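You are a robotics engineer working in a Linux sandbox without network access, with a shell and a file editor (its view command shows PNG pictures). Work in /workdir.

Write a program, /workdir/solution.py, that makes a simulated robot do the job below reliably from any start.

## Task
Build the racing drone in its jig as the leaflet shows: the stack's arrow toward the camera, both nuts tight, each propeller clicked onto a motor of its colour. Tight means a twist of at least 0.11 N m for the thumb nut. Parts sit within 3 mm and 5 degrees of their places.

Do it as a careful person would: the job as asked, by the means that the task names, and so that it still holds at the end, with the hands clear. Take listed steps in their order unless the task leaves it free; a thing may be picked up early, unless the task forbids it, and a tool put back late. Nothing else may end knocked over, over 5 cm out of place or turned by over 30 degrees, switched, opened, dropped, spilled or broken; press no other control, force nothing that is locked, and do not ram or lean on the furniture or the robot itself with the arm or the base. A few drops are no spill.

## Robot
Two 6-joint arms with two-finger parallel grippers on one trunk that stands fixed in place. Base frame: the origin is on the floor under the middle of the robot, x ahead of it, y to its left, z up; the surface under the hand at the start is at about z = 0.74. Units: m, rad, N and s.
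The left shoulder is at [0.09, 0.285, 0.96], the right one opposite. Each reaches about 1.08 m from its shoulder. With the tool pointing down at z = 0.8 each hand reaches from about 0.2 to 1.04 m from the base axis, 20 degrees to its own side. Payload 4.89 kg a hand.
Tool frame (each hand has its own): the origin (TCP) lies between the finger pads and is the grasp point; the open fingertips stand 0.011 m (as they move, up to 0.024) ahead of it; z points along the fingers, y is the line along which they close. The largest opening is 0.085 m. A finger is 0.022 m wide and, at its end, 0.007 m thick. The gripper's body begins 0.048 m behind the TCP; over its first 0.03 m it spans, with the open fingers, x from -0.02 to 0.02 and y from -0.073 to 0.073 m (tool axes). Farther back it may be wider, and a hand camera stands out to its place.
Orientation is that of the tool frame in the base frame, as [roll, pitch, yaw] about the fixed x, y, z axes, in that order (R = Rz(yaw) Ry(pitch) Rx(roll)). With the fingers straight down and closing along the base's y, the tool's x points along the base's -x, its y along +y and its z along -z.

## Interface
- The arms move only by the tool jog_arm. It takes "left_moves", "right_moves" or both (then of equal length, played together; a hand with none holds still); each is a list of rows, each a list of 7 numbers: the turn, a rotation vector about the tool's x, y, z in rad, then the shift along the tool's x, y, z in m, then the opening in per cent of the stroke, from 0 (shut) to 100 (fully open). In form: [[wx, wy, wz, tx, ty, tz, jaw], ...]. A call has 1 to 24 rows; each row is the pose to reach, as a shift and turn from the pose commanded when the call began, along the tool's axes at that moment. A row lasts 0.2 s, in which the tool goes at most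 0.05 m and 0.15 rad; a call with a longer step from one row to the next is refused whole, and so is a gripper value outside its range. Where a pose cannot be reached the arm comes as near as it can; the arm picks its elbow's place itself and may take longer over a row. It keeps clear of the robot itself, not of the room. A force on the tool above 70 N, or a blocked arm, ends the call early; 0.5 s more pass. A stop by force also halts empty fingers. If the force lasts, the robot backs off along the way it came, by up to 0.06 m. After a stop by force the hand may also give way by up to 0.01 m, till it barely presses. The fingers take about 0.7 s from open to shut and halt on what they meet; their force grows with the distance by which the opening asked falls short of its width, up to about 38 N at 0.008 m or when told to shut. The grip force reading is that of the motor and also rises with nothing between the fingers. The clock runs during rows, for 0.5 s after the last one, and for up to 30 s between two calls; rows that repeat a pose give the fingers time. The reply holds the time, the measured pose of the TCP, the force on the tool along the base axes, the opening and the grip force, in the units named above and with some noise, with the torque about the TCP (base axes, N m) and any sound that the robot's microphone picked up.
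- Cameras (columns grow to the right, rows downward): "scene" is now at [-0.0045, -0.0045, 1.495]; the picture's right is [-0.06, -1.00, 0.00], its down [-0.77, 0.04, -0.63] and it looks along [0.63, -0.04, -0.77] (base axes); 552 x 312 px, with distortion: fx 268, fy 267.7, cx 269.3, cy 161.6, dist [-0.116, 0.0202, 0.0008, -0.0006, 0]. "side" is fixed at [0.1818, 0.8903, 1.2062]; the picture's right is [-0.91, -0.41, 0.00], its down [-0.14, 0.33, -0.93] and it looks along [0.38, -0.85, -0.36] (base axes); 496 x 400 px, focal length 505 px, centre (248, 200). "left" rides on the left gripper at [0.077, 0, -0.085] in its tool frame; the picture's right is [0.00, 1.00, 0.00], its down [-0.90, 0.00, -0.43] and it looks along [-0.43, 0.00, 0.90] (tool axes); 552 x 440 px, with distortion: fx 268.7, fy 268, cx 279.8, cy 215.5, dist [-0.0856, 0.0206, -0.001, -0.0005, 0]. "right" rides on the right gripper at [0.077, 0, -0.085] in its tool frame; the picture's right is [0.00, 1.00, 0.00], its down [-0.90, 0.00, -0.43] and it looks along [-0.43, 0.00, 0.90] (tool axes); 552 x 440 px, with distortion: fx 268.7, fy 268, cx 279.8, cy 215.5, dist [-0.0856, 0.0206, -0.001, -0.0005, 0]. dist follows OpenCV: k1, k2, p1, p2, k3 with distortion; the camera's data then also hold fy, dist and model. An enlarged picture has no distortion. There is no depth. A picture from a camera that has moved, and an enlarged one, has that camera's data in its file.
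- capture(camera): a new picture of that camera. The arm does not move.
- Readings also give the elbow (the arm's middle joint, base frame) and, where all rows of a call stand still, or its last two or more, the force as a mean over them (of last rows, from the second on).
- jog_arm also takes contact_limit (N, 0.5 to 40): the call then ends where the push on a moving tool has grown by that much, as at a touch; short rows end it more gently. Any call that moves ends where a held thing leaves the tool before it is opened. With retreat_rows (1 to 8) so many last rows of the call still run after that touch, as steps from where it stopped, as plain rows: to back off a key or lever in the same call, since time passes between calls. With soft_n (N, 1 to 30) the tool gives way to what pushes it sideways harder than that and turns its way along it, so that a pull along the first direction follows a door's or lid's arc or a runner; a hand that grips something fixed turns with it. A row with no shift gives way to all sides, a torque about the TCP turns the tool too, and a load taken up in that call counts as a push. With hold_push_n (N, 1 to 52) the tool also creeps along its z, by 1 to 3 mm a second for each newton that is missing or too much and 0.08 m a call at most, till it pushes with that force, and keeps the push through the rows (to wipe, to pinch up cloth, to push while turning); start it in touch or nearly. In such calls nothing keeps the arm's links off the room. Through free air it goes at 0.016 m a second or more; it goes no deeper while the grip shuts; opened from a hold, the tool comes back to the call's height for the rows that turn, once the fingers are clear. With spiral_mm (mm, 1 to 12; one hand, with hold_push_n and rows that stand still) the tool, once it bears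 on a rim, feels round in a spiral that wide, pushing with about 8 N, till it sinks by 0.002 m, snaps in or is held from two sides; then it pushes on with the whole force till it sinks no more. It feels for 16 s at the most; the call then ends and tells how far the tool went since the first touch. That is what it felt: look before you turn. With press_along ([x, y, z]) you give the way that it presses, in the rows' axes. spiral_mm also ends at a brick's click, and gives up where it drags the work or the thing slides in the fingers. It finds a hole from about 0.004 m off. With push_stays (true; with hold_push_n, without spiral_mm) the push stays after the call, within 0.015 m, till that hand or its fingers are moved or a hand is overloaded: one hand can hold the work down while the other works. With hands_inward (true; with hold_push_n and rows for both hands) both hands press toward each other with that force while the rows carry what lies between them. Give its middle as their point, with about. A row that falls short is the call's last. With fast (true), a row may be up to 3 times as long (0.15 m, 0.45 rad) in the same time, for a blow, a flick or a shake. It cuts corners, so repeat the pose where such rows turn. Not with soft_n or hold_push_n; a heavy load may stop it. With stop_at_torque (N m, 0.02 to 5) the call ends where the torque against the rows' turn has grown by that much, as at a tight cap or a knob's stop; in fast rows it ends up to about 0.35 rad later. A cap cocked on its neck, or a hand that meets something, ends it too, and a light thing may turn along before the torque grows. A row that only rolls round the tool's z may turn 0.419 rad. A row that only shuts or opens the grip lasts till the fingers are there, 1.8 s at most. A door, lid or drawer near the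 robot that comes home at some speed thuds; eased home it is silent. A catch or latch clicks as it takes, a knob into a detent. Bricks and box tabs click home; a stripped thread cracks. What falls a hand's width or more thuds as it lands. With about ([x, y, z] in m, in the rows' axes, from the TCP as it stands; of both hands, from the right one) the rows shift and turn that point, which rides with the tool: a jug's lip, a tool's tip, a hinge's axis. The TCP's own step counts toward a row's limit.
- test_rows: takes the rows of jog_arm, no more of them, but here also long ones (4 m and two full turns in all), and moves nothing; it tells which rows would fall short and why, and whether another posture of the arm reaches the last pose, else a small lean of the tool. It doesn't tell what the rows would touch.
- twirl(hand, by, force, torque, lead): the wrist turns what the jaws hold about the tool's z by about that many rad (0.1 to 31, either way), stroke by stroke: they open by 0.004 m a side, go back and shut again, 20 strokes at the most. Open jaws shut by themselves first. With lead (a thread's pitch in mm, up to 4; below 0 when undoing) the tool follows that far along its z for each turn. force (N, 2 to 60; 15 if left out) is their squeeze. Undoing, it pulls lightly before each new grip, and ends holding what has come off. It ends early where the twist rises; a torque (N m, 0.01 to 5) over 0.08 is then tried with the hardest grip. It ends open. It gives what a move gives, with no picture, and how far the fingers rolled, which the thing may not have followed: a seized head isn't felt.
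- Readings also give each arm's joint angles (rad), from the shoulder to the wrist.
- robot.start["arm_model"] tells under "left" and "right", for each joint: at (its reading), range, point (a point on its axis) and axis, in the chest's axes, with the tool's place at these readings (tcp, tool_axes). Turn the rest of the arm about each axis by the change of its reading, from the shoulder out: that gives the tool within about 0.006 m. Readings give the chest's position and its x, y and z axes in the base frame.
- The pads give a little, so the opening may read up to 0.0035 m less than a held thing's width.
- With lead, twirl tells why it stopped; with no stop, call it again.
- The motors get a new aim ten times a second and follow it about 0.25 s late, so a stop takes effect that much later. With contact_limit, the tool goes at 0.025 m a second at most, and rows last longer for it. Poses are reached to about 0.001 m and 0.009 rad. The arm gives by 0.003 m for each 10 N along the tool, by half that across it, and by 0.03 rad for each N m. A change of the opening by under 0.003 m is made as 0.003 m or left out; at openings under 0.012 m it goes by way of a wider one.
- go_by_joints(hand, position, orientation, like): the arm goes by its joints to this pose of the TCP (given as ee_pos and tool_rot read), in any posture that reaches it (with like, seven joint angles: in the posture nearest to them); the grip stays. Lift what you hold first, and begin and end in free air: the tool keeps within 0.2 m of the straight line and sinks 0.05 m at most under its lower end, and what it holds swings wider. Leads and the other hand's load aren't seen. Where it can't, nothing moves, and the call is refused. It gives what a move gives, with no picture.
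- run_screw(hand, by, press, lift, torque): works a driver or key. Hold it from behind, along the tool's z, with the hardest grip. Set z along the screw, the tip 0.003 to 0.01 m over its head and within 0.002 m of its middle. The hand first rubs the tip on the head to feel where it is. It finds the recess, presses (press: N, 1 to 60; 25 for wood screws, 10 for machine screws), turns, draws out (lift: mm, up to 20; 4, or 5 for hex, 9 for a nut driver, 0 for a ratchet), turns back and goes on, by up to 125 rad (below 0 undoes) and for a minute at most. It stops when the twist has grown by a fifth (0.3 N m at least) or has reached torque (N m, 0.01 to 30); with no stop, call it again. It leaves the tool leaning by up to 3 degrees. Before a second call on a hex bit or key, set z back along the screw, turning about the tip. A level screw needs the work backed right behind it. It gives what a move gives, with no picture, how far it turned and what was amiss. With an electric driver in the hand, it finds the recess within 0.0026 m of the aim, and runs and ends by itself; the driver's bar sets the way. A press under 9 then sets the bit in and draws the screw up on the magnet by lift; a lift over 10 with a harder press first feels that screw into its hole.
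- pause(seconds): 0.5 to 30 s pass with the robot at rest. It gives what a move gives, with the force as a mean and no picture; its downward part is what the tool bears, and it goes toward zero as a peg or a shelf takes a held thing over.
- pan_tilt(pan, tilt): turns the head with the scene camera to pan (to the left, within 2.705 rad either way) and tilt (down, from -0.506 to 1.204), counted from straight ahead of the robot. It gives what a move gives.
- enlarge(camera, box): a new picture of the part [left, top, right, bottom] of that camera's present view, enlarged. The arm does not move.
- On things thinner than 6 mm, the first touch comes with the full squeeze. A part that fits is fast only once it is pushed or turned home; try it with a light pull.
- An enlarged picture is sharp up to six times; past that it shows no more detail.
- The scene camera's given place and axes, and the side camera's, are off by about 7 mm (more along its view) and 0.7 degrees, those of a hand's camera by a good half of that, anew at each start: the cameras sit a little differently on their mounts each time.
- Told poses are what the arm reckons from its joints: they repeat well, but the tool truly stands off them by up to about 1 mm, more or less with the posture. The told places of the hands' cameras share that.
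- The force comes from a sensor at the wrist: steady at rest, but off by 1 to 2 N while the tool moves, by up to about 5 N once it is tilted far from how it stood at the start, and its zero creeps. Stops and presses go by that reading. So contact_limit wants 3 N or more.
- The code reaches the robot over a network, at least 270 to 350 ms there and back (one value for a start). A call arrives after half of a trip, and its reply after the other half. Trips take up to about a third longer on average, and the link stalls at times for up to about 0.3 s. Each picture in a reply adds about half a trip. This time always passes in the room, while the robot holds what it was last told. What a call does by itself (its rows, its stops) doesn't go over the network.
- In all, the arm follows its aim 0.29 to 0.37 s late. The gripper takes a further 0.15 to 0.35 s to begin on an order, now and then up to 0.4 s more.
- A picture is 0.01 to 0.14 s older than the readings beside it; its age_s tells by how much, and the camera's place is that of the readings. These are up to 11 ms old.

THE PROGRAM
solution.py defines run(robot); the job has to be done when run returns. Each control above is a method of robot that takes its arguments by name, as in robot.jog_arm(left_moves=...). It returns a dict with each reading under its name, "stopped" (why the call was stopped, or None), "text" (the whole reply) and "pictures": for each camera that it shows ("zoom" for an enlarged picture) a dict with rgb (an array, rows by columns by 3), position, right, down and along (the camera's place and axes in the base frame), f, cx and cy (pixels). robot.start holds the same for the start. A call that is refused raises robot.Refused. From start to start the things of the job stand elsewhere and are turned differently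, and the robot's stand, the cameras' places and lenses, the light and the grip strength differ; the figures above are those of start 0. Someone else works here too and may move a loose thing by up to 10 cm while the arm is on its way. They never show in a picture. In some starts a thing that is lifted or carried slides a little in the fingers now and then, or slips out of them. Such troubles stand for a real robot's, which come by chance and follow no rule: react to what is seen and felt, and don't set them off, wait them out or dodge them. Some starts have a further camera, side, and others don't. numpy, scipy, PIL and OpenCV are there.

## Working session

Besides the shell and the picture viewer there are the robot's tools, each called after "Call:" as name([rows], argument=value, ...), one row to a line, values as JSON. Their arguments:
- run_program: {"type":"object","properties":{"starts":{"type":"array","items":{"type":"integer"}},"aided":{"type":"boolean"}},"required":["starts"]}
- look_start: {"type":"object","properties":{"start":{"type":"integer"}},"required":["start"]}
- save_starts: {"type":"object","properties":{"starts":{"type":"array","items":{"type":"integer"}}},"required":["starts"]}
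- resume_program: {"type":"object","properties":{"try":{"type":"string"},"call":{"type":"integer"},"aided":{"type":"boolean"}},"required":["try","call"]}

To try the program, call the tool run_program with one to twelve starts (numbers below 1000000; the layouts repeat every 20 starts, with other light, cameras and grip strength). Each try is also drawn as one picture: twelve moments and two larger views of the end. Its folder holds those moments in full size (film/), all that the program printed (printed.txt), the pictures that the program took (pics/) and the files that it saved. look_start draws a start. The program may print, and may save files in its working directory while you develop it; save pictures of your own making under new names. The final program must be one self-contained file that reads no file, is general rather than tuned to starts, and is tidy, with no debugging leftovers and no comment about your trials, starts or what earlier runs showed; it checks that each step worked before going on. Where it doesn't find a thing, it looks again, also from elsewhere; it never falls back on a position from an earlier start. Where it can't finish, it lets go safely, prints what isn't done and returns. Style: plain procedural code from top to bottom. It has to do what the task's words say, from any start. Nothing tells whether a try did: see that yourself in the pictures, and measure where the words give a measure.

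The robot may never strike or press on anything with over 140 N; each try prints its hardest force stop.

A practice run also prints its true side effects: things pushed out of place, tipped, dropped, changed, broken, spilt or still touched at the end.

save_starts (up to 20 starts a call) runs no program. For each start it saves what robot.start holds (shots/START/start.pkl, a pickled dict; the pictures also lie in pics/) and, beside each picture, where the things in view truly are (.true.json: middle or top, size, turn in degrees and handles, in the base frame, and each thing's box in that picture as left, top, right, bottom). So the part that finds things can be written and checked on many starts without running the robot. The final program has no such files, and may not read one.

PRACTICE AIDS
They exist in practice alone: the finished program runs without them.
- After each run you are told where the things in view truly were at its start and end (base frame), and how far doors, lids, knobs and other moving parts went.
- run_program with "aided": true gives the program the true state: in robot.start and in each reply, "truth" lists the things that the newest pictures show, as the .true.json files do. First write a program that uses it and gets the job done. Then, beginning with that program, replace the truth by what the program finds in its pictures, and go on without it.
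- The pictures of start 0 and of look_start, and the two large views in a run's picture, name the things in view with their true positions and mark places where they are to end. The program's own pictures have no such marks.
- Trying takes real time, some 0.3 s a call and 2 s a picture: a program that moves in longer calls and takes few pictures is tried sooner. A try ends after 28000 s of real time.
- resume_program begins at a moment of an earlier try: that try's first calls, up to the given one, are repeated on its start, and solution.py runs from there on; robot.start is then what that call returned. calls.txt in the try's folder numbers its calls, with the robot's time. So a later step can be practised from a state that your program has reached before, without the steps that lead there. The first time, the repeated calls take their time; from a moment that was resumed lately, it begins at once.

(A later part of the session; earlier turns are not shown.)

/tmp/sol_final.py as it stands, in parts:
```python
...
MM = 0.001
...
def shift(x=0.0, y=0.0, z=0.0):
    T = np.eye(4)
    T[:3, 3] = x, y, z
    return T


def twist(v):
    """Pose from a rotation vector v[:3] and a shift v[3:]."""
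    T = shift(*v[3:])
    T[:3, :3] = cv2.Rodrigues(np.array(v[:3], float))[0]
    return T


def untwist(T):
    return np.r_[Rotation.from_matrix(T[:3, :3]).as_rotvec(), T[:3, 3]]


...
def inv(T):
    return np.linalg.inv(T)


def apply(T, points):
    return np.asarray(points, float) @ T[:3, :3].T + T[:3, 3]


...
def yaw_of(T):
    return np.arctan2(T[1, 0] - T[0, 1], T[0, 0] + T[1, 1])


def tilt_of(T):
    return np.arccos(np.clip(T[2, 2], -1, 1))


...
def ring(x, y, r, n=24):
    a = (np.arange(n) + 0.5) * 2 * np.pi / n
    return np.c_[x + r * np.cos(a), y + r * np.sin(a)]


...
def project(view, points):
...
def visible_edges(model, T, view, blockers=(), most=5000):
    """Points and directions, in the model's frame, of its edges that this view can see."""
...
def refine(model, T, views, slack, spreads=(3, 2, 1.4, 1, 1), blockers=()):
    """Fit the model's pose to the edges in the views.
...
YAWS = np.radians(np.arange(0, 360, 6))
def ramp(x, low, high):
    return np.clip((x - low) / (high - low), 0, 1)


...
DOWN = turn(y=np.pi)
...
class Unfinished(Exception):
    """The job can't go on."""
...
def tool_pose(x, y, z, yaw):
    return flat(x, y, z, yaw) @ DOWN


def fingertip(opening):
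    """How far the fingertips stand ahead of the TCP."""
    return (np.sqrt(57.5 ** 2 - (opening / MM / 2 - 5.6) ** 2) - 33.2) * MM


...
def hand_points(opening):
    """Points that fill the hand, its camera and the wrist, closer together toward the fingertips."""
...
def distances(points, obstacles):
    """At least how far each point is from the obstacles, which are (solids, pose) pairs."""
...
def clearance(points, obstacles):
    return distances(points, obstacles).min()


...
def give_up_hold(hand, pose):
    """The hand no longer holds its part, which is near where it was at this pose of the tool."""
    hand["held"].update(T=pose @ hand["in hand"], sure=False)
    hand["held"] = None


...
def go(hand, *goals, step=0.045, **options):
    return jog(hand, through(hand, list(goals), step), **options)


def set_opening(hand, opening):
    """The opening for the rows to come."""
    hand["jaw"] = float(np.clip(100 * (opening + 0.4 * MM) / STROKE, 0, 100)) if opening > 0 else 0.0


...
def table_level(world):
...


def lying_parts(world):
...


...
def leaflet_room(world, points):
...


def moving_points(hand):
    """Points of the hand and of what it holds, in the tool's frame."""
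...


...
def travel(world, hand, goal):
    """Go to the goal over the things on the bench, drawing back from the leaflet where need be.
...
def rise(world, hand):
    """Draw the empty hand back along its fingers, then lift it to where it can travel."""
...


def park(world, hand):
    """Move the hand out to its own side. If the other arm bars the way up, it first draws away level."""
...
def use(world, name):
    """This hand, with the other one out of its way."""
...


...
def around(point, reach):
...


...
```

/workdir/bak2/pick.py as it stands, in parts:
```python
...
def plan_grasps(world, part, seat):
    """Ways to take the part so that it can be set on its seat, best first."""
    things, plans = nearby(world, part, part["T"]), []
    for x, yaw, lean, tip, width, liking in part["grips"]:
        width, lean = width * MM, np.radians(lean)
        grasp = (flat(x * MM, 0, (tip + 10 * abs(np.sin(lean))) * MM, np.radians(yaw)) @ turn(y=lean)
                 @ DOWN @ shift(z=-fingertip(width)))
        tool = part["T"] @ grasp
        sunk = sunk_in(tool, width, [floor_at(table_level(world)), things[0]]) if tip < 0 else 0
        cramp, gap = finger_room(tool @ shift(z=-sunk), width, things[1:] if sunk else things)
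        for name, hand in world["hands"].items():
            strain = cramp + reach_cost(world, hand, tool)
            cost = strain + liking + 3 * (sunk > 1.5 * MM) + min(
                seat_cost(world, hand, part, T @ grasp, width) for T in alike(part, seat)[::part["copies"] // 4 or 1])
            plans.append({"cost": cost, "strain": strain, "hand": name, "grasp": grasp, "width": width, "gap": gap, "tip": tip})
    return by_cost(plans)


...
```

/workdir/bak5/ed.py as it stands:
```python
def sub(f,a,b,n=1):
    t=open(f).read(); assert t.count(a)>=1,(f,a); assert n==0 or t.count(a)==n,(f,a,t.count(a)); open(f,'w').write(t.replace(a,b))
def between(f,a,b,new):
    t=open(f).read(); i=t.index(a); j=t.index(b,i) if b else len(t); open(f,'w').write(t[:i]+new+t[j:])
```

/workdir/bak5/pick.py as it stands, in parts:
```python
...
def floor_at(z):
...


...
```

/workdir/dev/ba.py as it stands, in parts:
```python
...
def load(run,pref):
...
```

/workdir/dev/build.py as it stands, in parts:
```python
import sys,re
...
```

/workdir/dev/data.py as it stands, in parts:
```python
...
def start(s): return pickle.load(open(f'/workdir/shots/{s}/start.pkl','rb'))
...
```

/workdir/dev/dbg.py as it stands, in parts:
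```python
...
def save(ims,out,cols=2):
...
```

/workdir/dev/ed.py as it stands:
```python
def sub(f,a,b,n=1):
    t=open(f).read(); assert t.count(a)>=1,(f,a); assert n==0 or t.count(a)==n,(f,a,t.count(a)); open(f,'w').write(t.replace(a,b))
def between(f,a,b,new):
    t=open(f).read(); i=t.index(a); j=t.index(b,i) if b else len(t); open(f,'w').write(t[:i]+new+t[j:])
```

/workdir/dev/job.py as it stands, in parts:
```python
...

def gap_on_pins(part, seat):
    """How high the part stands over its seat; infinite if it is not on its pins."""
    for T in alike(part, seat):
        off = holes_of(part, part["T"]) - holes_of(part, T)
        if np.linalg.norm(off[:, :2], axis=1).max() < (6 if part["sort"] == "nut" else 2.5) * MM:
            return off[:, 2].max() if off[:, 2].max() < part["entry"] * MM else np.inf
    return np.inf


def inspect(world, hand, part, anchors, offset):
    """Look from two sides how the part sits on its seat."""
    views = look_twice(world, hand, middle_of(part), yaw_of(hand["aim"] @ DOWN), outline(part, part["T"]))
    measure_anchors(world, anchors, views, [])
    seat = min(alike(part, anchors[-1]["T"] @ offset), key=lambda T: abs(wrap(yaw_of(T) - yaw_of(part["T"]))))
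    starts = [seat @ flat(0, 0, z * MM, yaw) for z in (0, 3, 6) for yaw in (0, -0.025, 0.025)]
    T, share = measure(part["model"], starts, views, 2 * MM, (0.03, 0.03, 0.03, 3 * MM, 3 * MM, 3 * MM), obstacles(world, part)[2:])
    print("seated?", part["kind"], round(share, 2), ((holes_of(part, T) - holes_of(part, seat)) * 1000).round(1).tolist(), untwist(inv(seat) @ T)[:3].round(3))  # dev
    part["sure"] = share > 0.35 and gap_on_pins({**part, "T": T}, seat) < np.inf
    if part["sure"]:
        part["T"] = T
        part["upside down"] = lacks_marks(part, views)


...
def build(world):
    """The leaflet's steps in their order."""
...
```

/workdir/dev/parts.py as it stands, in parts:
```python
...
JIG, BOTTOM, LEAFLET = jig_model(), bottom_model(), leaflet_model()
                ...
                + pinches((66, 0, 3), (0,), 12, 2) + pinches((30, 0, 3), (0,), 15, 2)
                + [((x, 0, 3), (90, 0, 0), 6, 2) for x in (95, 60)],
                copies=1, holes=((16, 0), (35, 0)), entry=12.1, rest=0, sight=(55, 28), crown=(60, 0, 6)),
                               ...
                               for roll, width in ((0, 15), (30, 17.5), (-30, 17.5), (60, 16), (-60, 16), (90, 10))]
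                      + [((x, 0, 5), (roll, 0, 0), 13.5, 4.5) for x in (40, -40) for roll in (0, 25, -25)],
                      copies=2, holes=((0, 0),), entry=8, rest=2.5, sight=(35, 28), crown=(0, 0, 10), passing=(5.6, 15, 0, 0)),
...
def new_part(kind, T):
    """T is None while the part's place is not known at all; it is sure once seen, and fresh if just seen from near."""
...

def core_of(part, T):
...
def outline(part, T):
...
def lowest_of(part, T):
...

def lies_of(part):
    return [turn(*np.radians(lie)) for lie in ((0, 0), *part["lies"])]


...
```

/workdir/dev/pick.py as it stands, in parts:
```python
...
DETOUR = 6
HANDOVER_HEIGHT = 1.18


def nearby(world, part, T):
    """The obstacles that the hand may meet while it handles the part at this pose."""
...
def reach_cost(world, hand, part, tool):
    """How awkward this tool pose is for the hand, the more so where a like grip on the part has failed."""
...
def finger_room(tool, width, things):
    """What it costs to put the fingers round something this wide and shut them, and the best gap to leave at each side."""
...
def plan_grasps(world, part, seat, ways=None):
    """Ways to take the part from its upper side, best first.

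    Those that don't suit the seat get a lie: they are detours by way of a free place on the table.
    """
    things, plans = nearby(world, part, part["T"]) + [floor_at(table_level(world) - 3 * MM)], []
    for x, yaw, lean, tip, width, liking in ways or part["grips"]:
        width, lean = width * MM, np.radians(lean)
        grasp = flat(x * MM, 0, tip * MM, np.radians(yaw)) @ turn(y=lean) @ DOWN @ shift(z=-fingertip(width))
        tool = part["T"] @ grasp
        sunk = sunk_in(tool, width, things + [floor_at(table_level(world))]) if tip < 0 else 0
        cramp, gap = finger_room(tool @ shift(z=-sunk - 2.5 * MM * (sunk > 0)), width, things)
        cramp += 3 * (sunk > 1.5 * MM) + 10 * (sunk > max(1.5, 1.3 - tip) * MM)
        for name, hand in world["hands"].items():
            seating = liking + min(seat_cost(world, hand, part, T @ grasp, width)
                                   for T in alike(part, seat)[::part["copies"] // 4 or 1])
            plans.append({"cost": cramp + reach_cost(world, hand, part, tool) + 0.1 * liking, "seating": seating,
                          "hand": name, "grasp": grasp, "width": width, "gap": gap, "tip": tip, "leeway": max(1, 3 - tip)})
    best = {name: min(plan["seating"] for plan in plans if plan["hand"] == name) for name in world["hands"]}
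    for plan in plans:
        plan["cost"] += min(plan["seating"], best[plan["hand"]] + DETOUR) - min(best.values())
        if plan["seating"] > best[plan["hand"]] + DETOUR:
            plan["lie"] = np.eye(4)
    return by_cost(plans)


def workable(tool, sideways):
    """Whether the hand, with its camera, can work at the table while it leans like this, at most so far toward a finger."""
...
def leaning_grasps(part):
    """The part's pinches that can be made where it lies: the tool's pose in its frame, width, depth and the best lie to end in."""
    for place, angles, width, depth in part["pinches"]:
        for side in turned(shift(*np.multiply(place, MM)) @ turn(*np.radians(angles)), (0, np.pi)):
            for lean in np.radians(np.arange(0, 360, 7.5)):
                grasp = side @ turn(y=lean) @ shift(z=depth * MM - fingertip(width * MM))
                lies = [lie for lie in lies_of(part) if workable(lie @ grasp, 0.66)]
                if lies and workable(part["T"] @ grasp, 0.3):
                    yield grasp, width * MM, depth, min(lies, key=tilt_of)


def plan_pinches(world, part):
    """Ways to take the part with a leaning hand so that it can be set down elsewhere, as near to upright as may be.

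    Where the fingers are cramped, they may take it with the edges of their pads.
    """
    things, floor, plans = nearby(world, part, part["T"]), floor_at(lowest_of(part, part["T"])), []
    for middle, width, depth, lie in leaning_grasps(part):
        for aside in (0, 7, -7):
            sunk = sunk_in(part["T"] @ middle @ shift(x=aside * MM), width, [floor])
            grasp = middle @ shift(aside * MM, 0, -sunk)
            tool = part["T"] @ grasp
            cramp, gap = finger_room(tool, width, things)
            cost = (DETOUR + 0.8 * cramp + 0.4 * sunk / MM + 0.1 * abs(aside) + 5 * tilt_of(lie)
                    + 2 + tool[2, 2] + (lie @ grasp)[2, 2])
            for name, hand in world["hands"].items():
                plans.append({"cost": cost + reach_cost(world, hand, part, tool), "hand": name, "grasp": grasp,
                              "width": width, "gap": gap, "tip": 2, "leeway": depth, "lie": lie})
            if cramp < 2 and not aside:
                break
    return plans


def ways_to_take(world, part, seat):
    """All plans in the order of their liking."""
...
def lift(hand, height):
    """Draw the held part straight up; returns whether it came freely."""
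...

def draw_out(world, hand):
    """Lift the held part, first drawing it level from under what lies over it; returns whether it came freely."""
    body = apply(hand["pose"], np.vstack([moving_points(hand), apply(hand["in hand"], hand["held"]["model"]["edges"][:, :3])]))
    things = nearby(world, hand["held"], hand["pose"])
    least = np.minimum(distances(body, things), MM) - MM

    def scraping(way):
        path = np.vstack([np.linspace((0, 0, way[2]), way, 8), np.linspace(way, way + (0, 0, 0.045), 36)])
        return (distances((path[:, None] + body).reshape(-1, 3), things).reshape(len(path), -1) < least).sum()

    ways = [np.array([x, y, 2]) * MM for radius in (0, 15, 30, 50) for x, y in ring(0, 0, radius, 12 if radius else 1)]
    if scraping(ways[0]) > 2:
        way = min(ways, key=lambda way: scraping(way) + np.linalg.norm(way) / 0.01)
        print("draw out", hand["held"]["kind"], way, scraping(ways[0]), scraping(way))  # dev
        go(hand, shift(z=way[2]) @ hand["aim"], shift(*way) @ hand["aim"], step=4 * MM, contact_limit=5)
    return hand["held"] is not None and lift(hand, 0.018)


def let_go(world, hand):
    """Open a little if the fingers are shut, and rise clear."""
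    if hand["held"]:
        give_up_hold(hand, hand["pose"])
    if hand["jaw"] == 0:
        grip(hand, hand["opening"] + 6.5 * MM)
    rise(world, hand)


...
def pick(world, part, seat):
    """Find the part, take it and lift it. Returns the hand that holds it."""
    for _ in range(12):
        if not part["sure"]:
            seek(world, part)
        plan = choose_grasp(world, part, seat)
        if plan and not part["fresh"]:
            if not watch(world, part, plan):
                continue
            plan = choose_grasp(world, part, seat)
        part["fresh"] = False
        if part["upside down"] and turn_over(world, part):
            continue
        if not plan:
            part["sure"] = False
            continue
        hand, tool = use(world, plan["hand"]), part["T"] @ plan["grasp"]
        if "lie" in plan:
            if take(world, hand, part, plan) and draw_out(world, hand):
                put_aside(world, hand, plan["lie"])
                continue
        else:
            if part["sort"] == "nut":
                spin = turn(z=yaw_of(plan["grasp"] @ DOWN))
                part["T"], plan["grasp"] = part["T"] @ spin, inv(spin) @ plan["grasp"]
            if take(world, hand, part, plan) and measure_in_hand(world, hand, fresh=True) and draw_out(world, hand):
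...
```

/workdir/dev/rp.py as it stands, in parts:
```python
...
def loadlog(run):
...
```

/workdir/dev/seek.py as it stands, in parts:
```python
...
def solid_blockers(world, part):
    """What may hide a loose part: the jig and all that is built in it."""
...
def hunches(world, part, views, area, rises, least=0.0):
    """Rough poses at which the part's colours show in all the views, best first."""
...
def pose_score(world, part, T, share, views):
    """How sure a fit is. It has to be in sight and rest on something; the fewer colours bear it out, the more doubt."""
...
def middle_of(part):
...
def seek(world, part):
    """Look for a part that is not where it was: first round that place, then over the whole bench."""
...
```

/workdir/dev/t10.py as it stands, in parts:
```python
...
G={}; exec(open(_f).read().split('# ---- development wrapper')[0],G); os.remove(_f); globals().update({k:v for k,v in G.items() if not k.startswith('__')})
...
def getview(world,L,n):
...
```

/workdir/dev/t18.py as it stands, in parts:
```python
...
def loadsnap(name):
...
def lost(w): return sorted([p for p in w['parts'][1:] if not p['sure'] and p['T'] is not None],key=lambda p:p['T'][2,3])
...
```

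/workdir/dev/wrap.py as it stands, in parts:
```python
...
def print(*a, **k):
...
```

```bash
cd /workdir/dev; timeout 570 python3 t18.py;  cat /tmp/s1.txt /tmp/s2.txt
```

```text
019_start61_148 (157, 159) red arm hunches [([0.404, -0.053, 0.756], [0.27, 0.68]), ([0.402, -0.041, 0.772], [0.28, 0.64]), ([0.49, -0.031, 0.756], [0.29, 0.7])]
locate red arm [0.54, 0.57, 0.59, 0.64] [-1.1641  2.7167 -0.1892  0.4754  0.0193  0.7703]
    False [ 0.001 -0.     2.352  0.489 -0.006  0.813] 0.0 148
019_start61_148 (191, 193) red arm hunches [([0.454, 0.062, 0.756], [0.46, 0.94]), ([0.547, 0.087, 0.756], [0.24, 0.81]), ([0.5, -0.028, 0.756], [0.29, 0.81])]
locate red arm [0.59, 0.66, 0.7, 0.82] [ 1.5572  2.2913  0.8988  0.5096 -0.0597  0.759 ]
    True [ 1.557  2.291  0.899  0.51  -0.06   0.759] 2.47 41
019_start61_148 (195, 197) red arm hunches [([0.461, 0.06, 0.764], [0.33, 0.93]), ([0.459, 0.054, 0.78], [0.31, 0.89]), ([0.505, -0.032, 0.764], [0.32, 0.74])]
locate red arm [0.84, 0.84, 0.84, 0.84] [ 1.5628  2.2995  0.8909  0.5097 -0.0595  0.7586]
    True [ 1.563  2.3    0.891  0.51  -0.059  0.759] 2.48 45
019_start62_47 (57, 59) blue arm hunches [([0.442, -0.096, 0.756], [0.2, 0.85]), ([0.447, -0.1, 0.772], [0.25, 0.86]), ([0.538, -0.215, 0.772], [0.24, 0.78])]
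locate blue arm [0.39, 0.39, 0.4, 0.4] [ 0.147   2.6926  0.9139  0.5587 -0.1249  0.8028]
    False [-0.    -0.    -2.354  0.561 -0.112  0.813] 0.0 45
019_start62_47 (71, 73) blue arm hunches [([0.524, -0.069, 0.756], [0.32, 0.93]), ([0.447, -0.095, 0.764], [0.22, 0.88]), ([0.43, -0.094, 0.756], [0.31, 0.8])]
locate blue arm [0.82, 0.82, 0.82, 0.82] [ 0.4169 -2.9874  0.0058  0.5603 -0.0627  0.7558]
    True [ 0.417 -2.987  0.006  0.56  -0.063  0.757] 3.02 35
019_start67_341 (346, 348) top plate hunches [([0.534, -0.075, 0.75], [0.71, 0.71]), ([0.542, -0.065, 0.758], [0.73, 0.73]), ([0.538, 0.009, 0.742], [0.7, 0.7])]
locate top plate [0.0, 0.0, 0.0, 0.0] True
    False [ 0.001 -0.005  0.009  0.477 -0.035  0.804] 0.01 15
019_start67_341 (350, 352) top plate hunches [([0.532, -0.054, 0.774], [0.74, 0.74]), ([0.48, -0.038, 0.766], [0.75, 0.75]), ([0.486, -0.002, 0.774], [0.8, 0.8])]
locate top plate [0.9, 0.91, 0.91, 0.91] [-0.0013 -0.0003  0.0046  0.4771 -0.0355  0.7897]
marks 1.0
    True [ 0.     0.     0.005  0.477 -0.036  0.79 ] 0.0 13
saved 019_start61 148
saved 019_start62 47
saved 019_start67 341
saved 019_start75 338
saved 019_start72 428
saved 019_start72 600
saved 019_start64 675
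```

```bash
cd /workdir/dev; cat > t19.py <<'EOF'
from t18 import *
w=loadsnap('019_start62_47'); p=lost(w)[-1]; L=loadlog('019_start62')
vs=[getview(w,L,n) for n in (57,59)]
T=twist([0.4169,-2.9874,0.0058,0.5603,-0.0627,0.7558])
T2,sh=refine(p['model'],T,vs,(0.1,0.1,0.1,.005,.005,.005),blockers=solid_blockers(w,p)); print(untwist(T2),sh,pose_score(w,p,T2,sh,vs),core_of(p,T2),yaw_of(T2), np.arctan2(T2[1,0],T2[0,0]))
tg=(vs[0]['tool']@shift(0.03,-0.03))[:3,3]
hs=hunches(w,p,vs,around(tg,0.09),np.arange(0,0.06,0.008))
for h in hs[:3]: print(untwist(h),core_of(p,h),yaw_of(h))
ims=[]
for v in vs:
    im=v['rgb'].copy()
    for q in project(v,apply(T2,visible_edges(p['model'],T2,v,solid_blockers(w,p))[0])): cv2.circle(im,tuple(int(a) for a in q),0,(0,255,0),-1)
    ims.append(im)
save(ims,'/tmp/m1.png',2)
EOF
python3 t19.py
```

```text
[ 0.4208 -2.9866  0.0273  0.5602 -0.0628  0.756 ] 0.7049418604651163 0.7507199866866326 [ 0.4362 -0.0985  0.7563] 0.2864629034740836 -2.861655312518787
[ 0.      0.      2.7227  0.5594 -0.1481  0.74  ] [ 0.4425 -0.096   0.756 ] 2.722713633111154
[ 0.      0.      2.618   0.5574 -0.1641  0.756 ] [ 0.4466 -0.1001  0.772 ] 2.6179938779914944
[ 0.      0.     -1.3614  0.5114 -0.0901  0.756 ] [ 0.538  -0.2153  0.772 ] -1.361356816555577
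```

View /tmp/m1.png

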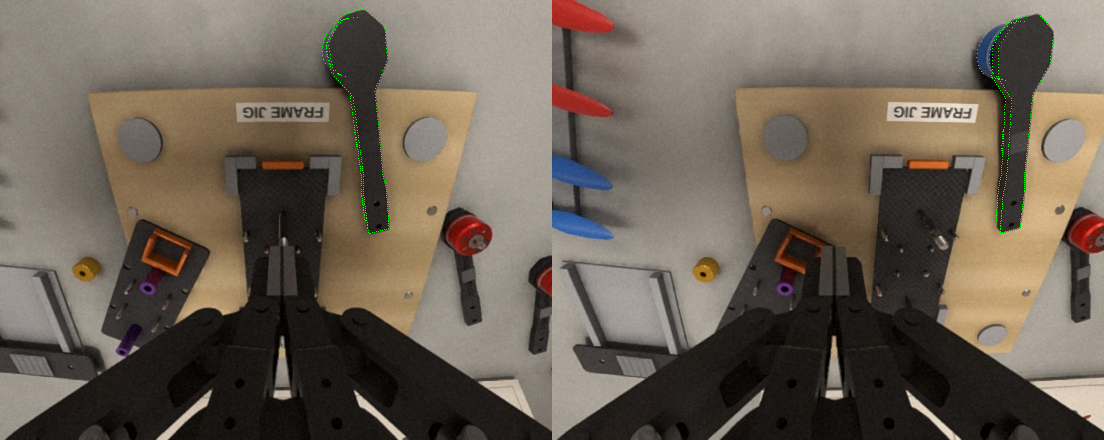

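```bash
cd /workdir/dev; cat > t19.py <<'EOF'
from t18 import *
for snap,kind,v in (('019_start61_148','red arm',[1.5628,2.2995,0.8909,0.5097,-0.0595,0.7586]),('019_start62_47','blue arm',[0.4169,-2.9874,0.0058,0.5603,-0.0627,0.7558]),
   ('019_start72_600','red propeller',[0.0181,-0.084,-0.5551,0.3904,-0.0208,0.7535]),('019_start64_675','blue propeller',[-0.4043,-0.0156,0.5156,0.5954,-0.0827,0.755]),
   ('019_start75_338','nut',[0.101,-2.1146,-2.2309,0.5188,0.0463,0.7606]),('019_start75_338','nut',[1.5988,0.0577,0.091,0.5187,0.058,0.7609])):
    w=loadsnap(snap); p=[q for q in lost(w) if q['kind']==kind][-1]; p['T']=twist(v); p['misses']=[]; t=time.time()
    print(snap,kind)
    for _,pl in zip(range(4),ways_to_take(w,p,w['jig']@shift(0.09,0.09,0.03))):
        tool=p['T']@pl['grasp']; tip=apply(pl['grasp'],(0,0,fingertip(pl['width'])))
        print('  ',round(pl['cost'],1),pl['hand'],'tip',(tip*1000).round(),'w',pl['width'],'gap',pl['gap'],'z',tool[:3,2].round(2),'y',tool[:3,1].round(2),'lie',round(tilt_of(pl.get('lie',np.eye(4))),2),'room',finger_room(tool,pl['width'],nearby(w,p,p['T']))[0].round(1))
        if _==0:
            h=w['hands'][pl['hand']]; h.update(pose=tool,aim=tool,held=p,opening=pl['width'],jaw=0); h['in hand']=inv(pl['grasp'])
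            G['go']=lambda *a,**k:None; draw_out(w,h); h['held']=None
    print('   cpu',round(time.time()-t))
EOF
python3 t19.py
```

```text
019_start61_148 red arm
   22.9 left tip [128.  -3.  23.] w 0.028 gap 0.005 z [-0.07  0.13 -0.99] y [ 0.41 -0.9  -0.15] lie 1.57 room 10.5
   23.5 left tip [128.  -9.  19.] w 0.028 gap 0.005 z [-0.07  0.13 -0.99] y [ 0.41 -0.9  -0.15] lie 1.57 room 10.3
   23.6 left tip [128.  -3.  21.] w 0.028 gap 0.002 z [-0.42 -0.04 -0.91] y [-0.41  0.9   0.15] lie 1.57 room 11.2
   23.6 left tip [128.   3.  27.] w 0.028 gap 0.005 z [-0.07  0.13 -0.99] y [ 0.41 -0.9  -0.15] lie 1.57 room 10.5
   cpu 1
019_start62_47 blue arm
   18.6 left tip [95.  0.  5.] w 0.012 gap 0.005 z [-0.12 -0.02 -0.99] y [-0.27  0.96  0.01] lie 2.44 room 0.0
   18.6 left tip [95.  0.  5.] w 0.012 gap 0.005 z [ 0.    0.01 -1.  ] y [-0.27  0.96  0.01] lie 2.44 room 0.0
   18.6 left tip [95.  0.  5.] w 0.012 gap 0.005 z [-0.25 -0.06 -0.97] y [-0.27  0.96  0.01] lie 2.44 room 0.0
   18.7 left tip [94.  0.  5.] w 0.012 gap 0.005 z [ 0.13  0.05 -0.99] y [-0.27  0.96  0.01] lie 2.44 room 0.0
   cpu 4
019_start72_600 red propeller
   8.3 left tip [-47.   0.   5.] w 0.0135 gap 0.005 z [-0.03  0.06 -1.  ] y [0.53 0.85 0.04] lie 0.0 room 0.0
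   8.7 left tip [-47.   0.   5.] w 0.0135 gap 0.005 z [ 0.08 -0.01 -1.  ] y [0.53 0.85 0.04] lie 0.0 room 0.0
   8.9 left tip [-47.   0.   5.] w 0.0135 gap 0.0035 z [ 0.19 -0.07 -0.98] y [0.53 0.85 0.04] lie 0.0 room 0.1
   10.2 left tip [-47.   0.   4.] w 0.0135 gap 0.0035 z [ 0.3  -0.14 -0.94] y [0.53 0.85 0.04] lie 0.0 room 1.6
   cpu 3
019_start64_675 blue propeller
   6.8 right tip [-47.   2.   1.] w 0.0135 gap 0.005 z [-0.1 -0.  -1. ] y [-0.48  0.88  0.04] lie 0.0 room 0.0
   6.8 right tip [-46.   2.   0.] w 0.0135 gap 0.005 z [ 0.02  0.06 -1.  ] y [-0.48  0.88  0.04] lie 0.0 room 0.0
   6.8 right tip [-48.   1.   2.] w 0.0135 gap 0.005 z [-0.21 -0.07 -0.98] y [-0.48  0.88  0.04] lie 0.0 room 0.0
   7.0 right tip [-46.   3.  -1.] w 0.0135 gap 0.005 z [ 0.13  0.12 -0.98] y [-0.48  0.88  0.04] lie 0.0 room 0.2
   cpu 4
019_start75_338 nut
   13.0 left tip [-0. -3. 13.] w 0.0176 gap 0.0035 z [ 0.05 -0.56 -0.82] y [1.   0.09 0.  ] lie 0.0 room 5.5
   14.7 right tip [-0. -3. 13.] w 0.0176 gap 0.0035 z [ 0.05 -0.56 -0.82] y [1.   0.09 0.  ] lie 0.0 room 5.5
   17.6 left tip [-0. -1.  5.] w 0.0176 gap 0.005 z [ 0.05 -0.56 -0.82] y [1.   0.09 0.  ] lie 0.0 room 13.7
   17.8 left tip [-0. -0.  6.] w 0.0176 gap 0.005 z [ 0.07 -0.76 -0.65] y [-1.   -0.09 -0.  ] lie 0.0 room 13.3
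   cpu 1
019_start75_338 nut
   19.9 left tip [-0. -1.  5.] w 0.0176 gap 0.002 z [-0.04  0.63 -0.78] y [-1.   -0.09 -0.02] lie 0.0 room 15.8
draw out nut [0.0354 0.0354 0.002 ] 296 14
   20.0 left tip [ 0.  3. -0.] w 0.0176 gap 0.005 z [-0.04  0.63 -0.78] y [-1.   -0.09 -0.02] lie 0.0 room 15.1
   20.4 left tip [0. 5. 1.] w 0.0176 gap 0.0035 z [-0.06  0.81 -0.59] y [1.   0.09 0.02] lie 0.0 room 15.7
   20.4 right tip [-0. -1.  5.] w 0.0176 gap 0.002 z [-0.04  0.63 -0.78] y [-1.   -0.09 -0.02] lie 0.0 room 15.8
   cpu 3
```

```bash
cd /workdir/dev; python3 - <<'EOF'
from ed import *
sub('parts.py','''                + [((x, 0, 3), (90, 0, 0), 6, 2) for x in (95, 60)],''','''                + [((x, 0, 3), (roll, 0, 0), width, depth) for x in (95, 60)
                   for roll, width, depth in ((90, 6, 2), (40, 13, 5), (-40, 13, 5))],''')
sub('pick.py','''                if lies and workable(part["T"] @ grasp, 0.3):
                    yield grasp, width * MM, depth, min(lies, key=tilt_of)
''','''                if lies and workable(part["T"] @ grasp, 0.3):
                    if clearance(hand_points((width + 6) * MM), [(part["model"]["solids"], inv(grasp))]) > 0:
                        yield grasp, width * MM, depth, min(lies, key=tilt_of)
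''')
sub('pick.py','''    things, floor, plans = nearby(world, part, part["T"]), floor_at(lowest_of(part, part["T"])), []
''','''    things, plans = nearby(world, part, part["T"]), []
    floors = [floor_at(max(table_level(world), lowest_of(part, part["T"]) - 3 * MM)), (JIG["solids"][:1], world["jig"])]
''')
sub('pick.py','shift(x=aside * MM), width, [floor])','shift(x=aside * MM), width, floors)')
EOF
python3 t19.py | awk '/start/{n=0} {n++} n<=3||/draw/'
```

```text
019_start61_148 red arm
   18.8 left tip [94. -3.  7.] w 0.013000000000000001 gap 0.005 z [-0.   -0.12 -0.99] y [ 0.91  0.42 -0.05] lie 2.44 room 0.0
   18.8 left tip [94. -3.  7.] w 0.013000000000000001 gap 0.005 z [-0.06 -0.01 -1.  ] y [ 0.91  0.42 -0.05] lie 2.44 room 0.0
019_start62_47 blue arm
   18.6 left tip [95.  0.  5.] w 0.012 gap 0.005 z [-0.12 -0.02 -0.99] y [-0.27  0.96  0.01] lie 2.44 room 0.0
   18.6 left tip [95.  0.  5.] w 0.012 gap 0.005 z [ 0.    0.01 -1.  ] y [-0.27  0.96  0.01] lie 2.44 room 0.0
019_start72_600 red propeller
   9.6 left tip [-47.   0.   4.] w 0.0135 gap 0.0035 z [ 0.19 -0.07 -0.98] y [0.53 0.85 0.04] lie 0.0 room 1.4
   10.2 left tip [-47.   0.   4.] w 0.0135 gap 0.0035 z [ 0.3  -0.14 -0.94] y [0.53 0.85 0.04] lie 0.0 room 1.6
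019_start64_675 blue propeller
   6.8 right tip [-47.   2.   1.] w 0.0135 gap 0.005 z [-0.1 -0.  -1. ] y [-0.48  0.88  0.04] lie 0.0 room 0.0
   6.8 right tip [-46.   2.   0.] w 0.0135 gap 0.005 z [ 0.02  0.06 -1.  ] y [-0.48  0.88  0.04] lie 0.0 room 0.0
019_start75_338 nut
   12.9 left tip [-0. -3. 13.] w 0.0176 gap 0.0035 z [ 0.05 -0.56 -0.82] y [1.   0.09 0.  ] lie 0.0 room 5.4
   14.6 right tip [-0. -3. 13.] w 0.0176 gap 0.0035 z [ 0.05 -0.56 -0.82] y [1.   0.09 0.  ] lie 0.0 room 5.4
019_start75_338 nut
   19.9 left tip [-0. -1.  5.] w 0.0176 gap 0.002 z [-0.04  0.63 -0.78] y [-1.   -0.09 -0.02] lie 0.0 room 15.8
draw out nut [0.0354 0.0354 0.002 ] 296 14
```

```bash
cd /workdir/dev; python3 - <<'EOF'
from ed import *
sub('parts.py','for x in (40, -40) for roll','for x in (36, -36, 48, -48) for roll')
between('pick.py','def draw_out(world, hand):','def let_go(','''def scraping(points, path, things):
    """How many of the points go deeper into the things than they are now, summed over these shifts."""
    least = np.minimum(distances(points, things), MM) - MM
    return (distances((path[:, None] + points).reshape(-1, 3), things).reshape(len(path), -1) < least).sum()


def draw_out(world, hand):
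    """Lift the held part, first drawing it level from under what lies over it; returns whether it came freely."""
    body = apply(hand["pose"], np.vstack([moving_points(hand), apply(hand["in hand"], hand["held"]["model"]["edges"][:, :3])]))
    things = nearby(world, hand["held"], hand["pose"])
    ways = [np.array([x, y, 2]) * MM for radius in (0, 15, 30, 50) for x, y in ring(0, 0, radius, 12 if radius else 1)]
    paths = [np.vstack([np.linspace(ways[0], way, 8), np.linspace(way, way + (0, 0, 0.045), 36)]) for way in ways]
    if scraping(body, paths[0], things) > 2:
        way = ways[np.argmin([scraping(body, path, things) + np.linalg.norm(way) / 0.01 for way, path in zip(ways, paths)])]
        print("draw out", hand["held"]["kind"], way, scraping(body, paths[0], things))  # dev
        go(hand, shift(*ways[0]) @ hand["aim"], shift(*way) @ hand["aim"], step=4 * MM, contact_limit=5)
    return hand["held"] is not None and lift(hand, 0.018)


def slide_out(world, part):
    """Put a fingertip on a part that lies too cramped for a grip, and slide it toward open space."""
    points, core, things = outline(part, part["T"]), core_of(part, part["T"]), nearby(world, part, part["T"])
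    top = points[np.linalg.norm((points - core)[:, :2], axis=1) < 0.025, 2].max() + fingertip(0)
    taken = np.vstack([outline(other, other["T"]) for other in lying_parts(world) if other is not part])
    way = max((np.array([x, y, 0]) for x, y in ring(0, 0, 0.03, 24)),
              key=lambda way: min(cdist([(core + way)[:2]], taken[:, :2]).min(), leaflet_room(world, points + way) - 0.03) / MM
              - scraping(points, np.linspace(0, way, 10), things))
    options = []
    for yaw in YAWS[::5]:
        tool = tool_pose(*(core + 0.15 * way)[:2], top, yaw)
        room = clearance(np.vstack([apply(tool, hand_points(0)) + share * way for share in (0, 0.5, 1)]), things)
        options += [(reach_cost(world, hand, part, tool) + 20 * ramp(room, 3 * MM, -3 * MM), name, tool)
                    for name, hand in world["hands"].items()]
    _, name, tool = min(options, key=lambda option: option[0])
    print("slide", part["kind"], name, way, round(_, 1), untwist(tool @ DOWN))  # dev
    hand = use(world, name)
    set_opening(hand, 0)
    if not travel(world, hand, shift(z=0.03) @ tool) and go(hand, shift(z=-4 * MM) @ tool, step=3 * MM, contact_limit=3):
        print("met at", hand["pose"][2, 3] - top)  # dev
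        if hand["pose"][2, 3] < top + 4 * MM:
            go(hand, shift(*way) @ hand["aim"], step=2 * MM, hold_push_n=4)
            part["T"] = shift(*way) @ part["T"]
    rise(world, hand)
    part["sure"] = False


''')
sub('pick.py','''"hand": name, "grasp": grasp, "width": width, "gap": gap, "tip": tip, "leeway": max(1, 3 - tip)})''','''"hand": name, "grasp": grasp, "width": width, "gap": gap, "cramp": cramp, "tip": tip,
                          "leeway": max(1, 3 - tip)})''')
sub('pick.py','''"width": width, "gap": gap, "tip": 2,''','''"width": width, "gap": gap, "cramp": cramp, "tip": 2,''')
sub('pick.py','''    for _ in range(12):
        if not part["sure"]:
            seek(world, part)
        plan = choose_grasp''','''    slides = 0
    for _ in range(14):
        if not part["sure"]:
            seek(world, part)
        plan = choose_grasp''')
sub('pick.py','''        hand, tool = use(world, plan["hand"]), part["T"] @ plan["grasp"]
''','''        if plan["cramp"] > 5 and len(part["misses"]) > 2 * slides and gap_on_pins(part, seat) == np.inf and part["sort"] in SMALL:
            slide_out(world, part)
            slides += 1
            continue
        hand, tool = use(world, plan["hand"]), part["T"] @ plan["grasp"]
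''')
sub('pick.py','HANDOVER_HEIGHT = 1.18\n','HANDOVER_HEIGHT = 1.18\nSMALL = ("nut", "camera", "stack", "propeller")\n')
t=open('job.py').read(); i=t.index('def gap_on_pins'); j=t.index('def inspect('); g=t[i:j]; open('job.py','w').write(t[:i]+t[j:])
sub('parts.py','def lies_of(part):',g+'def lies_of(part):')
EOF
cat > x_resume.py <<'EOF'

# ---- practice only: go on from a saved state
import glob as _glob
def _run(robot):
    for f in _glob.glob("/workdir/dev/snaps/*.pkl"):
        world, t = _pickle.load(open(f, "rb"))
        if abs(t - robot.start["t"]) < 3 and all(np.linalg.norm(h["pose"][:3, 3] - robot.start[n + "_ee_pos"]) < 0.003 for n, h in world["hands"].items()): break
    else: raise RuntimeError("no snapshot " + str(robot.start["t"]))
    print("snapshot", f)
    for p in world["parts"][1:]:
        keep = {k: p[k] for k in ("T", "sure", "fresh", "misses", "upside down", "fastened", "placed")}
        p.update(new_part(p["kind"], None)); p.update(keep)
    for h in world["hands"].values(): h["robot"] = robot
    try: build(world)
    except Unfinished as e: print("Not finished:", e)
    for h in world["hands"].values(): park(world, h)
_fit = fit
def fit(world, kind, anchors, offset):
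    seat = anchors[-1]["T"] @ offset
    for p in world["parts"]:
        if p["kind"] == kind and p["placed"] and gap_on_pins(p, seat) < np.inf: return p
    lost = [p for p in world["parts"] if not p["placed"] and p["T"] is not None and np.abs(apply(inv(world["jig"]), middle_of(p))[:2]).max() < 0.14 and p["sort"] != "mid plate"]
    if not lost: raise Unfinished("experiment over")
    keep = world["parts"]
    if any(p["kind"] == kind for p in lost):
        for p in keep:
            if p["kind"] == kind and not any(p is q for q in lost) and not p["placed"]: p["kind"] = "hidden " + kind
    return _fit(world, kind, anchors, offset)
def tighten(hand, level):
    nut = hand["held"]
    give_up_hold(hand, hand["pose"]); raise Unfinished("experiment over at the nut")
EOF
python3 build.py x_resume.py; python3 t9.py n 0 2>&1 | tail -3; python3 build.py x_resume.py
for r in 75:338 72:600 64:675 61:148 62:47 67:341; do s=${r%:*}; n=${r#*:}; python3 -c "
import pickle; print('$r',pickle.load(open('snaps/019_start${s}_$n.pkl','rb'))[1])"; done; head -5 ../runs/019_start75/calls.txt;  grep -n "70[67]\.[0-9]" ../runs/019_start75/calls.txt | head; wc -l ../runs/019_start75/calls.txt; tail -1 ../runs/019_start75/printed.txt
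```

```text
0 blu:l0 red:l0 blu:l1 red:l0 mid:r0g4 sta:l0 cam:l0 top:r0 nut:r0 nut:l0 blu:r0 red:r0 red:r0 blu:r0 cpu 16 sim 433 205 worst 5 ('go_and_watch', None)
75:338 707.2
72:600 1512.1
64:675 1556.4
61:148 340.6
62:47 131.0
67:341 839.4
1 3.1 s jog_arm
2 6.2 s jog_arm
3 6.5 s capture
4 12.9 s jog_arm
5 15.1 s jog_arm
338:338 707.2 s jog_arm
472 ../runs/019_start75/calls.txt
real 2756 cpu 470 sim 1227.9 calls 472
```

```bash
cd /workdir/dev; ls; cat x_resume.py; cat build.py; wc -l *.py; ls ../snaps snaps 2>/dev/null
```

```text
ba.py
build.py
data.py
dbg.py
dump.py
e1.py
e2.py
e3.py
e4.py
ed.py
geo.py
job.py
job_old.py
lg.sh
lib0.py
m1.py
m2.py
m3.py
m4.py
m5.py
m6.py
m7.py
m8.py
m9.py
mont.py
motion.py
parts.py
pick.py
pics.py
pics2.py
pm.py
rp.py
seek.py
setup.py
show.py
sm.sh
snap.py
snaps
t1.py
t10.py
t11.py
t12.py
t13.py
t14.py
t15.py
t16.py
t17.py
t18.py
t19.py
t2.py
t3.py
t4.py
t5.py
t6.py
t7.py
t8.py
t9.py
vision.py
wrap.py
x_drop.py
x_fall.py
x_flip.py
x_flip2.py
x_reach.py
x_resume.py

# ---- practice only: go on from a saved state
import glob as _glob
def _run(robot):
    for f in _glob.glob("/workdir/dev/snaps/*.pkl"):
        world, t = _pickle.load(open(f, "rb"))
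        if abs(t - robot.start["t"]) < 3 and all(np.linalg.norm(h["pose"][:3, 3] - robot.start[n + "_ee_pos"]) < 0.003 for n, h in world["hands"].items()): break
    else: raise RuntimeError("no snapshot " + str(robot.start["t"]))
    print("snapshot", f)
    for p in world["parts"][1:]:
        keep = {k: p[k] for k in ("T", "sure", "fresh", "misses", "upside down", "fastened", "placed")}
        p.update(new_part(p["kind"], None)); p.update(keep)
    for h in world["hands"].values(): h["robot"] = robot
    try: build(world)
    except Unfinished as e: print("Not finished:", e)
    for h in world["hands"].values(): park(world, h)
_fit = fit
def fit(world, kind, anchors, offset):
    seat = anchors[-1]["T"] @ offset
    for p in world["parts"]:
        if p["kind"] == kind and p["placed"] and gap_on_pins(p, seat) < np.inf: return p
    lost = [p for p in world["parts"] if not p["placed"] and p["T"] is not None and np.abs(apply(inv(world["jig"]), middle_of(p))[:2]).max() < 0.14 and p["sort"] != "mid plate"]
    if not lost: raise Unfinished("experiment over")
    keep = world["parts"]
    if any(p["kind"] == kind for p in lost):
        for p in keep:
            if p["kind"] == kind and not any(p is q for q in lost) and not p["placed"]: p["kind"] = "hidden " + kind
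    return _fit(world, kind, anchors, offset)
def tighten(hand, level):
    nut = hand["held"]
    give_up_hold(hand, hand["pose"]); raise Unfinished("experiment over at the nut")
import sys,re
def build(files,dev=True,out='/workdir/solution.py',extra=''):
    src=''
    for f in files:
        t=open('/workdir/dev/'+f+'.py').read()
        t=re.sub(r'^from (geo|parts|vision|motion|setup|seek|pick|job) import \*\n','\n\n',t,flags=re.M)
        t=t.replace('from scipy.optimize import least_squares\n','').replace('from scipy.spatial.distance import cdist\n','')
        src+=t
    src=src.replace('from scipy.spatial.transform','from scipy.optimize import least_squares\nfrom scipy.spatial.distance import cdist\nfrom scipy.spatial.transform',1)
    if dev: src+=open('/workdir/dev/wrap.py').read()+extra
    else: src=''.join(l for l in src.splitlines(True) if not l.rstrip().endswith('# dev'))
    compile(src,'s','exec'); open(out,'w').write(src)
if __name__=='__main__':
    build(['geo','parts','vision','motion','setup','seek','pick','job'],'final' not in sys.argv,extra=''.join(open('/workdir/dev/'+a).read() for a in sys.argv[1:] if a!='final'))
    44 ba.py
    14 build.py
     8 data.py
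    17 dbg.py
    26 dump.py
    21 e1.py
    40 e2.py
    36 e3.py
    12 e4.py
     4 ed.py
   314 geo.py
   262 job.py
   439 job_old.py
    52 lib0.py
    18 m1.py
    17 m2.py
    27 m3.py
    24 m4.py
     9 m5.py
     8 m6.py
    35 m7.py
    33 m8.py
    47 m9.py
    16 mont.py
   318 motion.py
   326 parts.py
   367 pick.py
     6 pics.py
     8 pics2.py
    92 pm.py
    20 rp.py
   180 seek.py
   136 setup.py
    10 show.py
    22 snap.py
    12 t1.py
    27 t10.py
    10 t11.py
    40 t12.py
    17 t13.py
    17 t14.py
    15 t15.py
    13 t16.py
    10 t17.py
    22 t18.py
    13 t19.py
    15 t2.py
    17 t3.py
    22 t4.py
    37 t5.py
    32 t6.py
    13 t7.py
    20 t8.py
    87 t9.py
    91 vision.py
    40 wrap.py
    39 x_drop.py
    45 x_fall.py
    10 x_flip.py
    15 x_flip2.py
    24 x_reach.py
    31 x_resume.py
  3742 total
snaps:
019_start61_148.pkl
019_start62_47.pkl
019_start64_675.pkl
019_start67_341.pkl
019_start72_428.pkl
019_start72_600.pkl
019_start75_338.pkl
```

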